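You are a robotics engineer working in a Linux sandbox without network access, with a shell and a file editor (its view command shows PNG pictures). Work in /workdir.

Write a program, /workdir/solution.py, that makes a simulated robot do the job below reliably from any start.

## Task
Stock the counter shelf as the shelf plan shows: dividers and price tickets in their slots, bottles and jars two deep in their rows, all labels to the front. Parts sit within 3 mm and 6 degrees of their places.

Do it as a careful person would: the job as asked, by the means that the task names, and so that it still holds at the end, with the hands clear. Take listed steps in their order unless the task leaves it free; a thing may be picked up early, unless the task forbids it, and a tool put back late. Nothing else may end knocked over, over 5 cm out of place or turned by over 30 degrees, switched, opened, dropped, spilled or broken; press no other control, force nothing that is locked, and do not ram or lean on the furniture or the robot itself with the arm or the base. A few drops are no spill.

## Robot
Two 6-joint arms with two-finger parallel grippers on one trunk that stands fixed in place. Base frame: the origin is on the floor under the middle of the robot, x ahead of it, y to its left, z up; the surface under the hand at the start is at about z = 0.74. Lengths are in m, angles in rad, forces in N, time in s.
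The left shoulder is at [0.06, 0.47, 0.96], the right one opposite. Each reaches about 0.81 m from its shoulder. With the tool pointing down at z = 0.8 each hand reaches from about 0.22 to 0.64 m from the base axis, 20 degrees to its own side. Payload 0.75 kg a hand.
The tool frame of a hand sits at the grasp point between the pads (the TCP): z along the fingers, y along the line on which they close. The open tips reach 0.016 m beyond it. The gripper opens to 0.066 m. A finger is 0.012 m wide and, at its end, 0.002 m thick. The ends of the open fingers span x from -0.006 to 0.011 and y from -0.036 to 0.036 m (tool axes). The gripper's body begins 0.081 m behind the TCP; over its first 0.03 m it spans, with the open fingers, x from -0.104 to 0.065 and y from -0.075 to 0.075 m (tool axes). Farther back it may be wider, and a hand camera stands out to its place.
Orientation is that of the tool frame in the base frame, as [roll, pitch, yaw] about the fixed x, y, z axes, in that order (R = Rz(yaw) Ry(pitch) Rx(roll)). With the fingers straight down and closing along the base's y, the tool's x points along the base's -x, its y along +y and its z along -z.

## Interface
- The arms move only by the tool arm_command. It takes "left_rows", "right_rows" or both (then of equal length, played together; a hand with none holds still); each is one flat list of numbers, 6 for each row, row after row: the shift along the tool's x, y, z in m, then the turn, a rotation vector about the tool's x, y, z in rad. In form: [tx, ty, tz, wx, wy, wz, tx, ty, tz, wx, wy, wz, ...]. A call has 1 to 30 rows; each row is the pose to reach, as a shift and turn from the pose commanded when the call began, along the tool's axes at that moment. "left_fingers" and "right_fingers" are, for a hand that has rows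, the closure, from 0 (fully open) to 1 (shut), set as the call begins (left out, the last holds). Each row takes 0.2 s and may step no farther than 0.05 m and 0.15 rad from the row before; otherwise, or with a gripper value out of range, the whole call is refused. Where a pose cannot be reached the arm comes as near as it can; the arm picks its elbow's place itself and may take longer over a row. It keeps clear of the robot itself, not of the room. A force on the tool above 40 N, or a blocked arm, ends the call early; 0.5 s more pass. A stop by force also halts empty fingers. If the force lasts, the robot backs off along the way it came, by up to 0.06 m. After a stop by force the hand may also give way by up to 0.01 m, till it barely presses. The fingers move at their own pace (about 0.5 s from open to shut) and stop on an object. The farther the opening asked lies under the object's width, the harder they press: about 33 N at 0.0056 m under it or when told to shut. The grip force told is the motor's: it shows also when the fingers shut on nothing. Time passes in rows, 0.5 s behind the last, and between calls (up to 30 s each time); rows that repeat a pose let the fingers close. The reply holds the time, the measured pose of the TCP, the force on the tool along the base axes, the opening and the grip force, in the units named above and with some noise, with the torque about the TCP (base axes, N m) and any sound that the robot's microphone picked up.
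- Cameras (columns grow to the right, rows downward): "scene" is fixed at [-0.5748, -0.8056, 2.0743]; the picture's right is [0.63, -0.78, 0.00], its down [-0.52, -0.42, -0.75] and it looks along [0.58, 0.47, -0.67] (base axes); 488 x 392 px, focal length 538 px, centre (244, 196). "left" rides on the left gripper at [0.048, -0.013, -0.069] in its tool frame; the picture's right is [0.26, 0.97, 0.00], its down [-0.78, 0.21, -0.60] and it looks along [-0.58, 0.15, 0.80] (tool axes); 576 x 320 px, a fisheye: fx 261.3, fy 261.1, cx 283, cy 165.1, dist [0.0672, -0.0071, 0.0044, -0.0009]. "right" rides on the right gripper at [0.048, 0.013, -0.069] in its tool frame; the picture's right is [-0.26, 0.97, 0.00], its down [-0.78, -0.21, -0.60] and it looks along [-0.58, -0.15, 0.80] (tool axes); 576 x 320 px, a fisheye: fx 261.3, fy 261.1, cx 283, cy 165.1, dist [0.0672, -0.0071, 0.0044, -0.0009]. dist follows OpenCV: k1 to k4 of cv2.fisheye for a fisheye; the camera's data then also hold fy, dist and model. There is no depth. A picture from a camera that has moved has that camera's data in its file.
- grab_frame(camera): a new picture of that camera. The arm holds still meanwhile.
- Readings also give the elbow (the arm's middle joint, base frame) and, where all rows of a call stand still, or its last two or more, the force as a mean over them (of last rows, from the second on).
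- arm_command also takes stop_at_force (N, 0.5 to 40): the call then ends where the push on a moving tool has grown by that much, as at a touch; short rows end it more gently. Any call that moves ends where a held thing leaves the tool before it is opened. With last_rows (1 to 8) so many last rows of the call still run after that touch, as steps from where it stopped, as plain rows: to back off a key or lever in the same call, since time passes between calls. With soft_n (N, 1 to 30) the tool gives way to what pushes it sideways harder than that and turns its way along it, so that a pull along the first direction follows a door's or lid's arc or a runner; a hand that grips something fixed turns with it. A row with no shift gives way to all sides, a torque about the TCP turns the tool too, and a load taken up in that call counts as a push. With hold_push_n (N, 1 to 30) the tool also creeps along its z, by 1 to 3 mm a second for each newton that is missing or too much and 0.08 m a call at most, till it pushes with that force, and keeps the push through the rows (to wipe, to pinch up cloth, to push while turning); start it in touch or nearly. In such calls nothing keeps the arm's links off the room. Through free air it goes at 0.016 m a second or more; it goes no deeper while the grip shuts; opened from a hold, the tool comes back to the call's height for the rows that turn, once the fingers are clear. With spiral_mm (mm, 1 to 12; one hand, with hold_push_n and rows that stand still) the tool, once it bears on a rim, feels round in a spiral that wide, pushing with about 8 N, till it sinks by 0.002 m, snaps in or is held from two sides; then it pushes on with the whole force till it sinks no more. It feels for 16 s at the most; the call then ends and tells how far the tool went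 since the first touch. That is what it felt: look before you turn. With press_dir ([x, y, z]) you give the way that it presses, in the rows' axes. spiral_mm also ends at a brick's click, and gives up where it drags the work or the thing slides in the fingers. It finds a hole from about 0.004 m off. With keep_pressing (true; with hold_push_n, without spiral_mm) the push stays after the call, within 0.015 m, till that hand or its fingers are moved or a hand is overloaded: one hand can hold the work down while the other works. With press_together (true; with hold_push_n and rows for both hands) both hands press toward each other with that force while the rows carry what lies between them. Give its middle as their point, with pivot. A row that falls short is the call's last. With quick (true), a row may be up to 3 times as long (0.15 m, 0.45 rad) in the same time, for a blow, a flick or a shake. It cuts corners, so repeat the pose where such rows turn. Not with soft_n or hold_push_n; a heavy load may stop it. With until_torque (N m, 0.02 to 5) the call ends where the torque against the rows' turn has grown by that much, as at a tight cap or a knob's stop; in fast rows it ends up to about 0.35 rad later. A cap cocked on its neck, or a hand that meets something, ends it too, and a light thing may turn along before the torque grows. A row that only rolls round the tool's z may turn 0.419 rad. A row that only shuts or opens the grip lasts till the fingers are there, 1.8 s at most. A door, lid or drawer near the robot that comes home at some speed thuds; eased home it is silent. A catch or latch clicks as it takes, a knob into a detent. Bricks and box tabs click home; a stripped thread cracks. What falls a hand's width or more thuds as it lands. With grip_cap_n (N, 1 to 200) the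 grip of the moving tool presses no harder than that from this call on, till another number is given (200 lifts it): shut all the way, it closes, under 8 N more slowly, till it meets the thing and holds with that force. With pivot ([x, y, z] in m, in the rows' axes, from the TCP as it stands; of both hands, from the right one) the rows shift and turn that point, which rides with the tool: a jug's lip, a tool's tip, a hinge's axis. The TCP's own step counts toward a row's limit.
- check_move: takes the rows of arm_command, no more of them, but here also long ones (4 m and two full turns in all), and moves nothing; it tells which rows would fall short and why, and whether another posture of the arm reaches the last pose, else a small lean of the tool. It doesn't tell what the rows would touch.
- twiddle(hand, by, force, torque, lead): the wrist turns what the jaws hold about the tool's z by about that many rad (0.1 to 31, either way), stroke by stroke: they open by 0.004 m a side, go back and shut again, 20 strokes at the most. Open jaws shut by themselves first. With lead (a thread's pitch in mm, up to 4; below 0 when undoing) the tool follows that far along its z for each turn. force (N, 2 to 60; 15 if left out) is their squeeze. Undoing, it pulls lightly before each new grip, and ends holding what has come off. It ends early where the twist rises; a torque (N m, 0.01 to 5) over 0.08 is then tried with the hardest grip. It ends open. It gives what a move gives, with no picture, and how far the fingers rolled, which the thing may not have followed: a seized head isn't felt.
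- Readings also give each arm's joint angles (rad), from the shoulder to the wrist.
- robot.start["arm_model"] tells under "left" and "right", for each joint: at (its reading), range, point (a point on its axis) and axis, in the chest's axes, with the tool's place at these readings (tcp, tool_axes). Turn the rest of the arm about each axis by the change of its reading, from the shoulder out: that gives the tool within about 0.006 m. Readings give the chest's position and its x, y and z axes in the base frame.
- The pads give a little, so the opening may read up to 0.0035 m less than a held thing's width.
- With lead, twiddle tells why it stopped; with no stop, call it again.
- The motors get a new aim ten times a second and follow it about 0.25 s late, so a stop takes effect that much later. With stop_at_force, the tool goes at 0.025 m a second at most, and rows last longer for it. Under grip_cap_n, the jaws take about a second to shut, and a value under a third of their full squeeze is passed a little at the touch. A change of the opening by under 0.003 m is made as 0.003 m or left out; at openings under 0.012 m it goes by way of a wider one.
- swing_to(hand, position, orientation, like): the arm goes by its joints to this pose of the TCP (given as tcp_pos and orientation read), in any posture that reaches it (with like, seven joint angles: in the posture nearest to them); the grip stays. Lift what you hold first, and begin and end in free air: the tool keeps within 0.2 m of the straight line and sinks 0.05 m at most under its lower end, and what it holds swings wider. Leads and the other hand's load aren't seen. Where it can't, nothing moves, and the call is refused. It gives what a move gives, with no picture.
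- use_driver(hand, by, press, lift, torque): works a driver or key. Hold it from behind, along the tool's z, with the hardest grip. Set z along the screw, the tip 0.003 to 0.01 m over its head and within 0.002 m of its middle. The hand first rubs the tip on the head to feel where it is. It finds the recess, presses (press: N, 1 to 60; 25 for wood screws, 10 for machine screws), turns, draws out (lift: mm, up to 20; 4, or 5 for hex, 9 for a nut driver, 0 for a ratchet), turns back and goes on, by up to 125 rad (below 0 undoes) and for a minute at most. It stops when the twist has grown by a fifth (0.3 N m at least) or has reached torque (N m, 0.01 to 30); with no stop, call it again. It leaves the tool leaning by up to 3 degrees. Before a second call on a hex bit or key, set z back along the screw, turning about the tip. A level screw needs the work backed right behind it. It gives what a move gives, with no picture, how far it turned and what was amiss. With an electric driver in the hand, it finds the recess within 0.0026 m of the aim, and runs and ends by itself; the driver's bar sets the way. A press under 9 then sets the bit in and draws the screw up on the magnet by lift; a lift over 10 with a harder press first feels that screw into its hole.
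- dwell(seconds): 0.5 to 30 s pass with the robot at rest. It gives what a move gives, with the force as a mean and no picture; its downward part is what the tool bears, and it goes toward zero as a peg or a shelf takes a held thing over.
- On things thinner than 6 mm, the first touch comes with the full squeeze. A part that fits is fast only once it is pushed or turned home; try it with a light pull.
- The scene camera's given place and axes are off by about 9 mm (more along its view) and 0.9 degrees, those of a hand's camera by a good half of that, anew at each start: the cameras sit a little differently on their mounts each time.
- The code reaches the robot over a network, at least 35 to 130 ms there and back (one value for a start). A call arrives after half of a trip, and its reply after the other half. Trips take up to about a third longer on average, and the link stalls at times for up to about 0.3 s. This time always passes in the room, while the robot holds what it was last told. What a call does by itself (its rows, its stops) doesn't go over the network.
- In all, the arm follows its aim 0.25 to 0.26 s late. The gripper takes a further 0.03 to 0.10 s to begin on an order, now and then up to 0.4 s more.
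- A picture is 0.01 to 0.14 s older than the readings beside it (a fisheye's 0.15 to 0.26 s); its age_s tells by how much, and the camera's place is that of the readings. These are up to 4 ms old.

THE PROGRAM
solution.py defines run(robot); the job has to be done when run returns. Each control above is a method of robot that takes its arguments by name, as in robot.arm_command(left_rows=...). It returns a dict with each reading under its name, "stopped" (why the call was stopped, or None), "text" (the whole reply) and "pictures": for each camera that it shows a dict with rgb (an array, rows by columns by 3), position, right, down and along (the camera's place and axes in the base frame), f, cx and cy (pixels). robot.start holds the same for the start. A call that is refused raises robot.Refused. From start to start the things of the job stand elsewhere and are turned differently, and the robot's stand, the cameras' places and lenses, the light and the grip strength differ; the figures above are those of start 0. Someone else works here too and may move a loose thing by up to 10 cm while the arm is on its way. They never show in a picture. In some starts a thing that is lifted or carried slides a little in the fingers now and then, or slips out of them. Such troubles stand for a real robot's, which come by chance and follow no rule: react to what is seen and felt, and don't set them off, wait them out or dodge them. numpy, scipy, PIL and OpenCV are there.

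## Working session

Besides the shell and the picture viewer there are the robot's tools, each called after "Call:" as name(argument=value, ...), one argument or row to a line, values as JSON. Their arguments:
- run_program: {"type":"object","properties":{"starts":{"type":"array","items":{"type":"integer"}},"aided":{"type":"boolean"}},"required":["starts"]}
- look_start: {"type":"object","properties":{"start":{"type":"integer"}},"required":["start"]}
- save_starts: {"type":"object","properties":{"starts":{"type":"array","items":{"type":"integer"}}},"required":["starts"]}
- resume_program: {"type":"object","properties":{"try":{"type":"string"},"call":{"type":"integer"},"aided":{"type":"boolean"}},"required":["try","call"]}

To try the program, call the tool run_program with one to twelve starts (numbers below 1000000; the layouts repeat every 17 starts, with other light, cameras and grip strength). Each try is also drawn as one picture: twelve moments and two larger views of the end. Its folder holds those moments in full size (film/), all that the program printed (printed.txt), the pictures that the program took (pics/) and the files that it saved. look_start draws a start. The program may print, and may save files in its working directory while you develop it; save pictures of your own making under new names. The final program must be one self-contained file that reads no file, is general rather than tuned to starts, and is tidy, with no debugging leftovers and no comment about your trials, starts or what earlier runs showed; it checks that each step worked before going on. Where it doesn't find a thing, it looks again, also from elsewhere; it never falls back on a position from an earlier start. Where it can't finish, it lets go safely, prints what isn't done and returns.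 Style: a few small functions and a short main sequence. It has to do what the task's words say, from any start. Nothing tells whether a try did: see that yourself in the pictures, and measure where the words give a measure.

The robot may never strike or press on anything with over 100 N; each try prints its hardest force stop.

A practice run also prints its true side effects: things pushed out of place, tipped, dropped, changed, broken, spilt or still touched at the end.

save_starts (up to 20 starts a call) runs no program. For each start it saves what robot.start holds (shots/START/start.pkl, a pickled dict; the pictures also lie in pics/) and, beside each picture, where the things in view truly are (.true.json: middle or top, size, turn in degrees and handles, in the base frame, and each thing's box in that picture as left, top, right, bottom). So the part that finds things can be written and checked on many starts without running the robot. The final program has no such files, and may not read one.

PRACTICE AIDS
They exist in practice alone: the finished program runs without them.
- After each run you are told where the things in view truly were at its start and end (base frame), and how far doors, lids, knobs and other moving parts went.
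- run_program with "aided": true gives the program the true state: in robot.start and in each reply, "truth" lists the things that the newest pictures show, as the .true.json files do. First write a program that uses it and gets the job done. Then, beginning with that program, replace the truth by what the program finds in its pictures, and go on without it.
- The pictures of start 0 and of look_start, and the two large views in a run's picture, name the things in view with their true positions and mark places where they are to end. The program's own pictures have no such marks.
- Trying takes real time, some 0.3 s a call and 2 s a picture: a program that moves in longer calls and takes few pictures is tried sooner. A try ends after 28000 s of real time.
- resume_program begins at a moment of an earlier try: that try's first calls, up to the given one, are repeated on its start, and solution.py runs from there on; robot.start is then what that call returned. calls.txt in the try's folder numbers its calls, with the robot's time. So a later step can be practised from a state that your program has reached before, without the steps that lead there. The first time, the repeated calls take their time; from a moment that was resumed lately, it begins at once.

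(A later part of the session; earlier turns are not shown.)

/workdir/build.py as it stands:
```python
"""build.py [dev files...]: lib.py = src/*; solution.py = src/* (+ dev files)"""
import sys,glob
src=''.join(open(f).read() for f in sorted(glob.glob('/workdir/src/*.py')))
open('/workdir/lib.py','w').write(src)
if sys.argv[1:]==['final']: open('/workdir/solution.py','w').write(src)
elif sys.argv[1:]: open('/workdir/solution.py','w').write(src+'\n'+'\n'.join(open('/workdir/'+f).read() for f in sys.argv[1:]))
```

View /workdir/runs/030_start168/film.png

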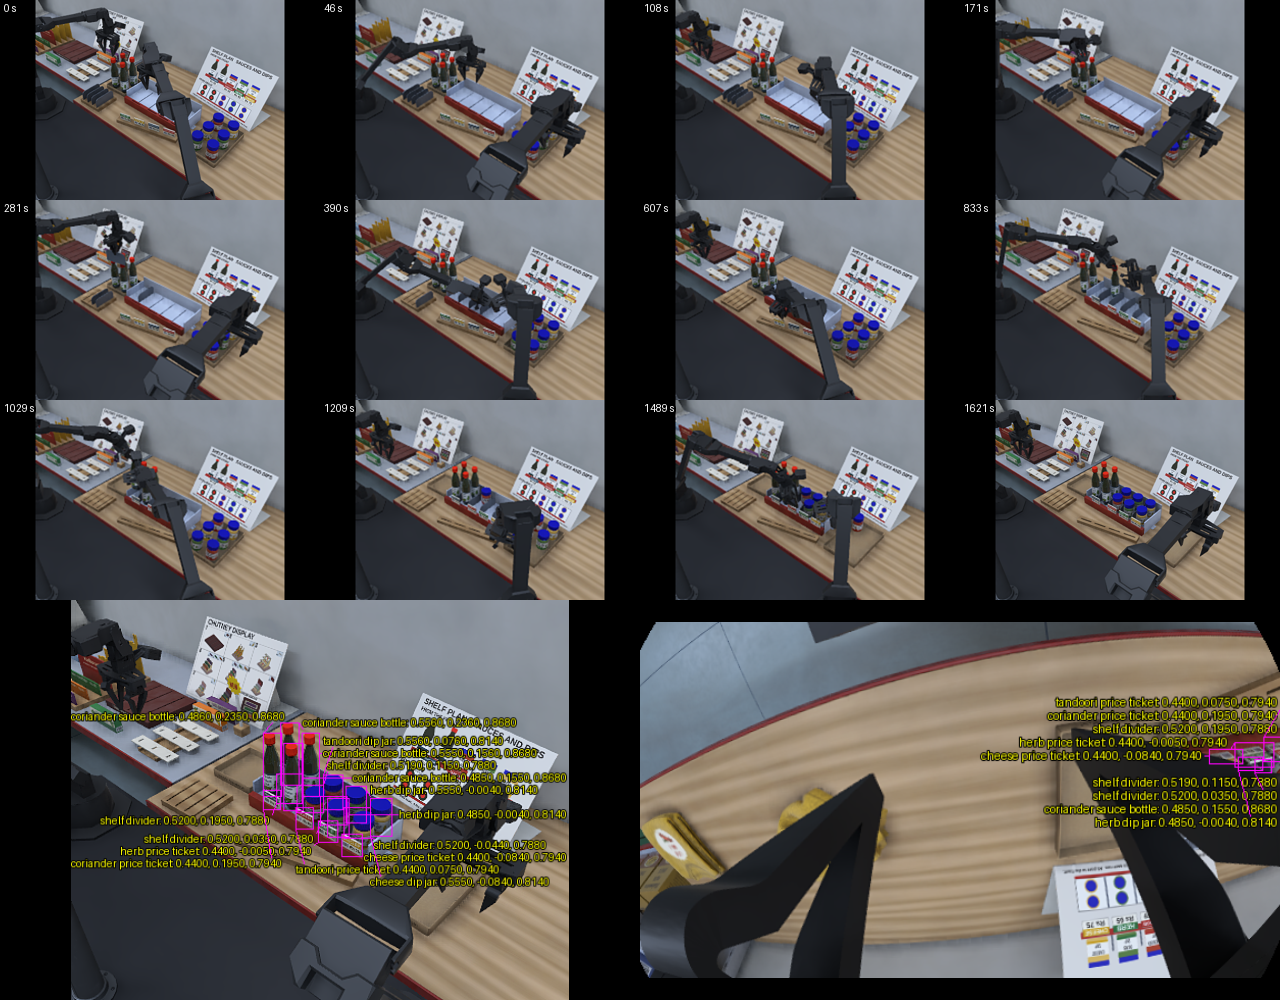

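```bash
cd /workdir && cp -r src tmp/src_030 && python3 build.py final && wc solution.py && sed -n 1,520p solution.py
```

```text
 1888 12686 99258 solution.py
"""Stock the counter shelf: dividers, price tickets, bottles and jars, as the shelf plan shows.

All places are in the shelf's frame: origin under the middle of the red rail's front, x into the
shelf, y to the left, z up from the floor. Each arm first calibrates itself on the shelf's edges.
"""
from contextlib import suppress

import cv2
import numpy as np
from scipy.ndimage import gaussian_filter1d
from scipy.spatial.transform import Rotation

X, Y, Z = np.eye(3)


class Trouble(Exception):
    """A step did not work."""


# ---------------------------------------------------------------- poses

def turn(axis, angle):
    """Rotation matrices about axis 0, 1 or 2, for any array of angles."""
    R = np.zeros(np.shape(angle) + (3, 3))
    i, j = (axis + 1) % 3, (axis + 2) % 3
    R[..., axis, axis] = 1
    R[..., i, i] = R[..., j, j] = np.cos(angle)
    R[..., j, i] = np.sin(angle)
    R[..., i, j] = -np.sin(angle)
    return R


def pose(p=(0, 0, 0), R=np.eye(3)):
    p, R = np.asarray(p, float), np.asarray(R, float)
    T = np.zeros(np.broadcast_shapes(p.shape[:-1], R.shape[:-2]) + (4, 4))
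    T[..., :3, :3], T[..., :3, 3], T[..., 3, 3] = R, p, 1
    return T


def upright(x, y, z, yaw=0.):
    return pose((x, y, z), turn(2, yaw))


def inv(T):
    return np.linalg.inv(T)


def apply(T, points):
    return np.asarray(points, float) @ np.swapaxes(T[..., :3, :3], -1, -2) + (T[..., None, :3, 3] if T.ndim > 2 else T[:3, 3])


def shifted(T, by):
    return pose(T[..., :3, 3] + by, T[..., :3, :3])


def nudge(T, twist):
    """T after a shift and a turn along its own axes."""
    return T @ pose(twist[:3], cv2.Rodrigues(np.array(twist[3:6], float))[0])


def between(A, B):
    """The twist with which nudge takes A to B."""
    D = inv(A) @ B
    return np.concatenate([D[..., :3, 3], Rotation.from_matrix(D[..., :3, :3]).as_rotvec()], -1)


def yaw_of(T):
    return np.arctan2(T[..., 1, 0], T[..., 0, 0])


def wrap(angle):
    return (angle + np.pi) % (2 * np.pi) - np.pi


def unit(v):
    return v / np.linalg.norm(v, axis=-1, keepdims=True)


def aim(heading, tilt, roll=0.):
    """Tool axes leaning by tilt from straight down toward heading. At roll 0 the camera is underneath."""
    return turn(2, heading) @ turn(1, np.pi - np.asarray(tilt)) @ turn(2, roll)


def lattice(*axes):
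    return np.stack(np.meshgrid(*axes, indexing='ij'), -1).reshape(-1, len(axes))


def jacobian(f, x, step=1e-5):
    r = f(x)
    return r, np.stack([(f(x + step * e) - r) / step for e in np.eye(len(x))], -1)


def solve(f, spread, x=None, rounds=3, outlier=1.):
    """Robust least squares on f(x), with x held near zero by its spread. Gives x, its information and f(x)."""
    spread = np.asarray(spread, float)
    x = np.zeros(len(spread)) if x is None else x
    for _ in range(rounds):
        r, J = jacobian(f, x)
        w = 1 / (1 + (r / outlier) ** 2)
        H = J.T @ (J * w[:, None]) + np.diag(spread ** -2)
        x = x - np.linalg.solve(H, J.T @ (w * r) + x / spread ** 2)
    return x, H, f(x)


# ---------------------------------------------------------------- solids

def block(low, high, T=np.eye(4)):
    """A solid is its middle's pose, its half sizes and a radius that is added round about its z."""
    low, high = np.array(low, float), np.array(high, float)
    return T @ pose((low + high) / 2), abs(high - low) / 2, 0.


def column(radius, low, high, T):
    return T @ pose((0, 0, (low + high) / 2)), np.array([0, 0, (high - low) / 2]), radius


def ball(middle, radius):
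    return pose(middle), np.zeros(3), radius


def skin(solid):
    """Points spread over a solid's surface."""
    T, half, radius = solid
    grid = lattice(np.linspace(-1, 1, 3 if radius else 5), (-1, 0, 1), (-1, 0, 1))
    return apply(T, grid * half + radius * unit(grid * (1, 1, 0) + 1e-9))


def distance(points, solid):
    T, half, radius = solid
    if not half.any():
        return np.linalg.norm(points - T[:3, 3], axis=-1) - radius
    d = abs((points - T[:3, 3]) @ T[:3, :3]) - half
    side = np.hypot(np.maximum(d[..., 0], 0), np.maximum(d[..., 1], 0)) - radius
    return np.hypot(np.maximum(side, 0), np.maximum(d[..., 2], 0)) + np.minimum(np.maximum(side, d[..., 2]), 0)


def gap(points, radii, solids, most=.04):
    """The least distance from balls to solids, up to most."""
    out = np.full(points.shape[:-2], most)
    if points.size:
        low, high = points.reshape((-1,) + points.shape[-2:]).min(0), points.reshape((-1,) + points.shape[-2:]).max(0)
        for T, half, radius in solids:
            size = abs(T[:3, :3]) @ half + radius + most + radii[:, None]
            near = ((low < T[:3, 3] + size) & (high > T[:3, 3] - size)).all(1)
            if near.any():
                out = np.minimum(out, (distance(points[..., near, :], (T, half, radius)) - radii[near]).min(-1))
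    return out


def hidden(eye, points, solids):
    """Which points lie behind one of the solids, as seen from eye."""
    out = np.zeros(np.broadcast_shapes(np.shape(eye), points.shape)[:-1], bool)
    for T, half, radius in solids:
        start, way = (eye - T[:3, 3]) @ T[:3, :3], (points - eye) @ T[:3, :3] + 1e-12
        size = half + (radius, radius, 0 if half.any() else radius)
        a, b = (-size - start) / way, (size - start) / way
        enter, leave = np.minimum(a, b), np.maximum(a, b)
        if radius:
            flat = (way[..., :2] ** 2).sum(-1)
            mid = -(way * start)[..., :2].sum(-1) / flat
            spread = np.sqrt(np.maximum(mid ** 2 - ((start[..., :2] ** 2).sum(-1) - radius ** 2) / flat, 0))
            enter[..., 0], leave[..., 0] = mid - spread, mid + spread
        enter, leave = enter.max(-1), leave.min(-1)
        out |= (enter < leave) & (leave > 0) & (enter < 1 - .002 / np.linalg.norm(way, axis=-1))
    return out


# ---------------------------------------------------------------- kinematics

LIMITS = np.array([[-3.054, -1.815, .035, -3.054, -1.833, -3.054], [3.054, 1.222, 3.107, 3.054, 1.85, 3.054]])
UPPER_ARM, ELBOW_BEND, FOREARM, HAND = np.hypot(.0595, .3), np.arctan2(.0595, .3), .3, .1998


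def shoulder(side):
    return np.array([.06, .47 * side, .96])


def links(side, q):
    """Frames of the elbow, the wrist and the tool for joint angles q, in the base frame."""
    upper = turn(2, -side * q[..., 0]) @ turn(1, q[..., 1])
    elbow = pose(shoulder(side) + upper @ (.0595, 0, .3), upper @ turn(1, q[..., 2]))
    wrist = elbow @ pose((0, 0, FOREARM), turn(2, -side * q[..., 3]) @ turn(1, q[..., 4]))
    return elbow, wrist, wrist @ pose((0, 0, HAND), turn(2, -side * q[..., 5]))


def inverse_kinematics(side, T):
    """Joint angles for tool poses T, with the elbow up and the wrist bent forward; nan out of reach."""
    w = T[..., :3, 3] - HAND * T[..., :3, 2] - shoulder(side)
    heading, r = np.arctan2(w[..., 1], w[..., 0]), np.hypot(w[..., 0], w[..., 1])
    c = (r ** 2 + w[..., 2] ** 2 - UPPER_ARM ** 2 - FOREARM ** 2) / (2 * UPPER_ARM * FOREARM)
    bend = np.arccos(np.where(abs(c) < 1, c, np.nan))
    lean = np.arctan2(r, w[..., 2]) - np.arctan2(FOREARM * np.sin(bend), UPPER_ARM + FOREARM * c)
    M = np.swapaxes(turn(2, heading) @ turn(1, lean + bend), -1, -2) @ T[..., :3, :3]
    return np.stack([-side * heading, lean - ELBOW_BEND, bend + ELBOW_BEND, -side * np.arctan2(M[..., 1, 2], M[..., 0, 2]),
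                     np.arccos(np.clip(M[..., 2, 2], -1, 1)), -side * np.arctan2(M[..., 2, 1], -M[..., 2, 0])], -1)


# ---------------------------------------------------------------- pictures

# A finger in the tool frame, y from its pad: two convex parts, and the corners of its outline.
FINGER_PARTS = [np.array([[9.2, 0, 16], [-1.1, 0, 16], [-26, 6, -60], [-26, 24, -60], [21.5, 25.5, -42], [21, 3, -40]]) / 1000,
                np.array([[x, y, z] for x, z in [(0, -70), (0, -40), (22, -40), (28, -47), (29, -56), (27, -70)] for y in (3, 25)]) / 1000]
FINGER_OUTLINE = np.array([[16.3, 15.6, -20], [9, .06, 16], [-1.18, -.11, 15.64], [-16.35, 3.78, -30]]) / 1000


def both_fingers(points, opening):
    return [(points + Y * opening / 2) * (1, side, 1) for side in (1, -1)]


class View:
    """A picture of a hand's fisheye camera; T is the camera's place."""

    def __init__(self, picture, arm):
        self.rgb = picture['rgb'].astype(np.float32)
        self.focal = np.array([picture['f'], picture['fy']])
        self.centre = np.array([picture['cx'], picture['cy']]) - .5
        self.lens = np.r_[np.array(picture['dist'])[::-1], 1]
        self.q, self.opening, self.screens = arm.q, arm.opening, arm.other.solids()
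        self.locate(arm)

    def locate(self, arm):
        """Take the camera's place and the fingers' shadow from the arm's present calibration."""
        self.mount, self.T = arm.mount, arm.tool(self.q) @ arm.mount
        mask = np.zeros(self.rgb.shape[:2], np.uint8)
        t = np.linspace(0, 1, 9)[:, None, None, None]
        for part in FINGER_PARTS:
            for V in both_fingers(part, self.opening):
                uv = self.project((V[:, None] * t + V * (1 - t)).reshape(-1, 3), self.mount)
                cv2.fillConvexPoly(mask, cv2.convexHull(np.int32(uv.clip(-900, 1500))), 1)
        v, u = np.indices(mask.shape)
        mask[np.hypot(u - self.centre[0], v - self.centre[1]) > 298] = 1
        mask[[0, -1]] = mask[:, [0, -1]] = 1
        self.free = np.float32(cv2.dilate(mask, np.ones((7, 7))) == 0)
        self.brightness = np.percentile(self.rgb[self.free > 0].mean(1), 60)

    def project(self, points, T=None):
        T = self.T if T is None else T
        P = (np.asarray(points, float) - T[:3, 3]) @ T[:3, :3]
        r = np.hypot(P[..., 0], P[..., 1]) + 1e-12
        angle = np.minimum(np.arctan2(r, P[..., 2]), 1.5)
        return P[..., :2] * (angle * np.polyval(self.lens, angle ** 2) / r)[..., None] * self.focal + self.centre

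    def from_above(self, middle, span, z):
        """The level z round a point as a map with a pixel to the millimetre: red, green, blue, and whether it shows."""
        steps = np.arange(int(span * 2000)) / 1000 - span
        grid = lattice(steps + middle[1], steps + middle[0], [z])[:, [1, 0, 2]]
        return sample(np.dstack([self.rgb, self.free]), self.project(grid)).reshape(len(steps), -1, 4)

    def sees(self, uv):
        return sample(self.free, uv) > .99

    def shows(self, points, solids):
        return self.sees(self.project(points)) & ~hidden(self.T[:3, 3], points, [*solids, *self.screens])


def sample(image, uv):
    uv = np.asarray(uv, np.float32)
    flat = uv.reshape(-1, 2)
    padded = np.concatenate([flat, np.zeros((1024 - len(flat) % 1024, 2), np.float32)]).reshape(-1, 1024, 2)
    out = cv2.remap(image, padded, None, cv2.INTER_LINEAR)
    return out.reshape((-1,) + image.shape[2:])[:len(flat)].reshape(uv.shape[:-1] + image.shape[2:])


def edge(a, b, count, inward=(0, 0, 0), colour=(0, 0, 0)):
    """Rows of point, direction, inward direction and the step in colour that is met on going inward."""
    a, b = np.array(a, float), np.array(b, float)
    t = (np.arange(count)[:, None] + .5) / count
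    return np.c_[a + t * (b - a), np.tile(np.r_[unit(b - a), inward, colour], (count, 1))]


def edge_normals(view, edges, T):
    """Pixels of the edge points and the inward normals there, for a camera at T."""
    uv = view.project(edges[:, :3], T)
    normal = unit(view.project(edges[:, :3] + 1e-3 * edges[:, 3:6], T) - uv + 1e-9)[:, ::-1] * (1, -1)
    inward = ((view.project(edges[:, :3] + 1e-3 * edges[:, 6:9], T) - uv) * normal).sum(1)
    return uv, normal * np.where(inward < 0, -1, 1)[:, None]


def strips(image, uv, normal, reach):
    """The picture along each normal in half pixels, averaged a little along the edge."""
    steps = np.arange(-reach - 2, reach + 2.01, .5)
    along = normal[:, None, None, ::-1] * (1, -1) * np.array([-1.5, 0, 1.5])[:, None, None]
    values = sample(image, uv[:, None, None] + steps[:, None] * normal[:, None, None] + along).mean(1)
    return steps, gaussian_filter1d(values, 1.2, axis=1)


def strongest(steps, slope, reach):
    """Place and height of each row's best peak within reach; the height is 0 where there is none."""
    slope = np.where(abs(steps) <= reach + .5, slope, -1e9)
    k = np.argmax(slope * np.exp(-.15 * (steps / reach) ** 2), 1)
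    a, b, c = (slope[np.arange(len(k)), k + i] for i in (-1, 0, 1))
    peak = (np.minimum(a, c) > -1e8) & (b >= np.maximum(a, c))
    return steps[k] + .25 * peak * (a - c) / np.minimum(a - 2 * b + c, -1e-6), b * peak


def edge_slopes(view, edges, uv, normal, reach):
    """The step in colour along each normal: of the kind that the edge names, or of any kind if it names none."""
    steps, values = strips(view.rgb, uv, normal, reach)
    slope = 2 * np.gradient(values, axis=1)
    named = np.einsum('nsc,nc->ns', slope, edges[:, 9:12])
    return steps, np.where(edges[:, 9:12].any(1)[:, None], named, np.linalg.norm(slope, axis=2) / 1.7)


def find_edges(view, edges, T, reach):
    """Seek each edge point along its normal. Gives the pixels found, the normals and the edges' strength."""
    uv, normal = edge_normals(view, edges, T)
    offset, strength = strongest(*edge_slopes(view, edges, uv, normal, reach), reach)
    return uv + offset[:, None] * normal, normal, strength


# ---------------------------------------------------------------- an arm

OPEN, PAD, ELBOW_ROOM, SHOULDER_TORQUE = .066, np.array([.004, 0, .011]), .014, 15
# Balls (x, y, z, radius) in the tool frame: along a finger's two ridges and its knuckle, and in the left hand's body.
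FINGER_BALLS = np.array([(x, 1 + .22 * d, 15 - d, 1.5 + .2 * d) for d in (0, 3, 7, 12, 18, 25, 34, 45, 58)
                         for x in (8, -.14 * d)] + [(17, 14, -53, 13), (10, 14, -70, 14), (-13, 14, -62, 14)]) / 1000
HAND_BALLS = np.array([(0, y, -102, 26) for y in (-54, -27, 0, 27, 54)] + [(52, -13, -82, 15), (36, -13, -95, 13)]
                      + [(-80, y, -118, 27) for y in (-14, 14)] + [(-48, 0, -125, 26), (0, 0, -150, 42), (0, 0, -200, 45)]) / 1000
# The trunk in the base frame: its bar, and the two shoulders on it.
TRUNK = [block((-.3, -.62, 0), (.177, .62, .84))] + [solid for side in (1, -1) for solid in (
    block((-.1, .4 * side, 0), (.162, .54 * side, .9)), column(.08, -.2, .06, pose(shoulder(side))))]


def hand_balls(opening, side):
    return (np.vstack([*both_fingers(FINGER_BALLS[:, :3], opening), HAND_BALLS[:, :3] * (1, side, 1)]),
            np.r_[FINGER_BALLS[:, 3], FINGER_BALLS[:, 3], HAND_BALLS[:, 3]])


def comfort(q):
    """How far joint angles keep from their limits, a straight elbow and a straight wrist; -1 out of reach."""
    margins = np.concatenate([q - LIMITS[0] - .08, LIMITS[1] - q - (.08, .04, .08, .08, .08, .08), (q[..., 2:3] - ELBOW_BEND - .18) * .45, q[..., 4:5] - .18], -1)
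    return np.nan_to_num(margins.min(-1), nan=-1)


def reached(path):
    if np.isnan(path).any():
        raise Trouble('an arm does not reach that far')
    return path


def smooth(path):
    ease = comfort(path)
    return ease.min() > min(-.07, ease[0] - .05) and abs(np.diff(path, axis=0)).max() < .3


class Arm:
    """One arm with its calibration. q is what the motors read, T the true place of the tool, hold the load's place in it."""

    def __init__(self, robot, name):
        self.robot, self.name, self.side = robot, name, 1 if name == 'left' else -1
        self.base, self.offset = upright(-.48, 0, 0), np.zeros(6)
        along, right = unit(np.array([-.577, .153 * self.side, .802])), np.array([.256 * self.side, .967, 0])
        right = unit(right - along * (right @ along))
        self.mount = pose((.048, -.013 * self.side, -.0695), np.c_[right, np.cross(along, right), along])
        self.heading, self.bias = np.ones(6), np.zeros(6)
        self.other = self.load = self.hold = self.open_view = None
        self.stopped = self.adrift = False
        self.read(robot.start)
        self.command = self.target = self.q

    def read(self, reply):
        """Take the readings; the finer reading of the TCP smooths the encoders' steps."""
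        q = np.delete(reply[self.name + '_joint angles'], 2)
        at = np.array(reply[self.name + '_tcp_pos'])
        self.q = q + solve(lambda d: (links(self.side, q + d)[2][:3, 3] - at) / .00015, [.0006] * 6, rounds=1, outlier=1e3)[0]
        self.opening = reply[self.name + '_opening']
        if self.load:
            self.load.T = self.T @ self.hold

    def order(self, control, **arguments):
        """Call one of the robot's controls, and take the readings of both arms, since one that rests still creeps."""
        try:
            reply = control(**arguments)
        except self.robot.Refused as refusal:
            raise Trouble(f'the {self.name} arm refuses to move: {refusal}')
        self.other.read(reply)
        self.read(reply)
        return reply

    def tool(self, q):
        return self.base @ links(self.side, q + self.offset)[2]

    @property
    def T(self):
        return self.tool(self.q)

    @property
    def shoulder(self):
        return apply(self.base, shoulder(self.side))

    def home(self, R=None):
        """The posture with the hand before its shoulder, pointing down or with these axes."""
        T = self.base @ pose((.24, .47 * self.side, 1.06), aim(0, 0))
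        return self.joints(T if R is None else pose(T[:3, 3], R))

    def joints(self, T):
        return inverse_kinematics(self.side, inv(self.base) @ T) - self.offset

    def drawn_in(self, T, stretch=.595):
        """Tool poses moved level toward the shoulder as far as it takes to bring them within reach."""
        w = T[..., :3, 3] - HAND * T[..., :3, 2] - self.shoulder
        out = np.hypot(w[..., 0], w[..., 1])
        too_far = np.maximum(out - np.sqrt(np.maximum(stretch ** 2 - w[..., 2] ** 2, 0)), 0)
        return shifted(T, -w * (1, 1, 0) * (too_far / out)[..., None])

    def raised(self, T, height):
        """Joint angles for a tool pose, with only the shoulder lifted by this height."""
        return self.joints(T) - np.eye(6)[1] * height / np.hypot(*(T[:2, 3] - self.shoulder[:2]))

    def balls(self, q, opening):
        """Middles and radii of balls that fill the forearm, the fingers and the hand."""
        elbow, _, tool = (self.base @ T for T in links(self.side, q + self.offset))
        forearm = apply(elbow, np.outer(np.linspace(.05, FOREARM, 7), Z))
        local, radii = hand_balls(opening, self.side)
        return np.concatenate([forearm, apply(tool, local)], -2), np.r_[[.04] * 7, radii]

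    def solids(self, q=None, opening=None, room=0):
        balls = self.balls(self.q if q is None else q, self.opening if opening is None else opening)
        return [ball(middle, radius + room) for middle, radius in zip(*balls)]

    def clearance(self, q, opening, solids, load=None):
        """The room between the arm and the solids or the trunk. The load's pose is given in the tool frame."""
        solids = [*solids, *((self.base @ T, half, radius) for T, half, radius in TRUNK)]
        room = gap(*self.balls(q, opening), solids)
        for points in map(skin, load.solids() if load else ()):
            room = np.minimum(room, gap(apply(self.tool(q), points), np.zeros(len(points)), solids))
        return room

    def overload(self, q, load):
        """By how much the torque on the shoulder passes what it can lift, in N m; it can still hold and lower more."""
        reaches = [np.linalg.norm(T[..., :2, 3] - shoulder(self.side)[:2], axis=-1) for T in links(self.side, q)]
        return 10.8 * reaches[0] + 13.7 * reaches[1] + (5.9 + load.WEIGHT) * reaches[2] - SHOULDER_TORQUE

    def spared(self, path, load):
        """A path on which an overloaded shoulder never has to rise. The load goes the same way, but the hand swings round it,
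        so that the elbow lifts."""
        if not load or not load.HEAVY:
            return path
        lean = np.maximum.accumulate(np.where(self.overload(path, load) > 0, path[:, 1], -np.inf))
        spare, path = path[:, 1] < lean, path.copy()
        if spare.any():
            T, lean = self.tool(path[spare]), lean[spare] + self.offset[1] + ELBOW_BEND
            axis, wrist = (T @ load.T)[:, :3, 3] - self.shoulder, T[:, :3, 3] - HAND * T[:, :3, 2] - self.shoulder
            out = UPPER_ARM * np.sin(lean) + np.sqrt((FOREARM ** 2 - (wrist[:, 2] - UPPER_ARM * np.cos(lean)) ** 2).clip(0))
            far, lever = axis[:, :2] @ (1, 1j), (axis - wrist)[:, :2] @ (1, 1j)
            angle = np.arccos(((abs(far) ** 2 + abs(lever) ** 2 - out ** 2) / (2 * abs(far * lever))).clip(-1, 1))
            now, pivot = np.angle(lever / far), pose(axis + self.shoulder)
            path[spare] = self.joints(pivot @ pose((0, 0, 0), turn(2, np.copysign(angle, now[0]) - now)) @ inv(pivot) @ T)
        return path

    def look(self):
        return View(self.robot.grab_frame(camera=self.name)['pictures'][self.name], self)

    def lag(self, q, heading):
        """By how much joints that move this way rest off their command, from friction and weight."""
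        out = np.hypot(*(links(self.side, q)[1][:2, 3] - shoulder(self.side)[:2]))
        rising = np.array([.002, .012 + .066 * out, .016, .002, .002, .003])
        falling = np.array([-.002, .004, .001, -.001, -.002, -.003])
        torque = -jacobian(lambda q: self.tool(q)[2:3, 3], q)[1][0] * self.load.WEIGHT if self.load else 0
        return np.where(heading < 0, rising, falling) + torque * np.array([0, .008, 0, .035, .02, 0]) + self.bias

    def swing(self, q):
        """Go by the joints; from then on the pose that the robot holds as commanded is known."""
        T = links(self.side, reached(q))[2]
        self.order(self.robot.swing_to, hand=self.name, position=T[:3, 3].tolist(), like=np.insert(q, 2, 0).tolist(),
                   orientation=Rotation.from_matrix(T[:3, :3]).as_euler('xyz').tolist())
        self.command, self.target, self.stopped, self.adrift = q, self.q, False, False

    def send(self, commands, opening=None):
        """Play joint commands as rows, putting in more rows where a step would be too long. A stop sets both arms adrift:
        what the robot then holds as commanded is known only roughly."""
        rows, options = [self.command], {}
        for q in commands:
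            step = between(*links(self.side, np.array([rows[-1], q]))[2])
            count = int(max(np.linalg.norm(step[:3]) / .04, np.linalg.norm(step[3:]) / .12)) + 1
            rows += list(np.linspace(rows[-1], q, count + 1)[1:])
        if opening is not None:
            options[self.name + '_fingers'] = float(np.clip(1 - opening / OPEN, 0, 1))
        for first in range(0, len(rows) - 1, 30):
            poses = links(self.side, np.array(rows[first:first + 31]))[2]
            options[self.name + '_rows'] = between(poses[0], poses[1:]).ravel().tolist()
            reply = self.order(self.robot.arm_command, **options)
            self.command = rows[first + len(poses) - 1]
            if reply['stopped'] or 'out of reach' in reply['text']:
                for arm in self, self.other:
                    arm.command, arm.target, arm.adrift = arm.q, arm.q, True
                self.stopped = True
                raise Trouble(f'the {self.name} arm has stopped: {reply["stopped"] or "out of reach"}')

    def grip(self, opening):
        self.send([self.command] * 2, opening)

    def steady(self):
        """Swing to the commands that keep the joints just where they rest."""
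        self.swing(self.q - self.lag(self.q, np.outer((1, -1), np.ones(6))).mean(0))

    def holds(self, thing):
        return abs(self.opening - thing.GRIPPED) < .002 + .05 * thing.GRIPPED

    def in_hand(self):
        """The load, with its pose given in the tool frame."""
        return self.load and type(self.load)(self.hold)

    def follow(self, path, pressing=False):
        """Lead the joints along a path, with each command set ahead by the joint's lag. A pressing arm keeps its shoulder's weight on."""
        commands, before = [], self.target
        for q in reached(path):
            moving = abs(q - before) > .001
            self.heading = np.where(moving, np.sign(q - before), self.heading)
            self.heading[1] = 1 if pressing else self.heading[1]
            before = np.where(moving, q, before)
            commands.append(q - self.lag(q, self.heading))
        self.target = path[-1]
        self.send(commands + commands[-1:])

    def straight(self, q, goal):
        """Joint angles along the tool's straight way from q to a pose."""
        start = self.tool(q)
        step = between(start, goal)
        t = np.linspace(0, 1, int(max(np.linalg.norm(step[:3]) / .005, np.linalg.norm(step[3:]) / .03)) + 2)[:, None]
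```

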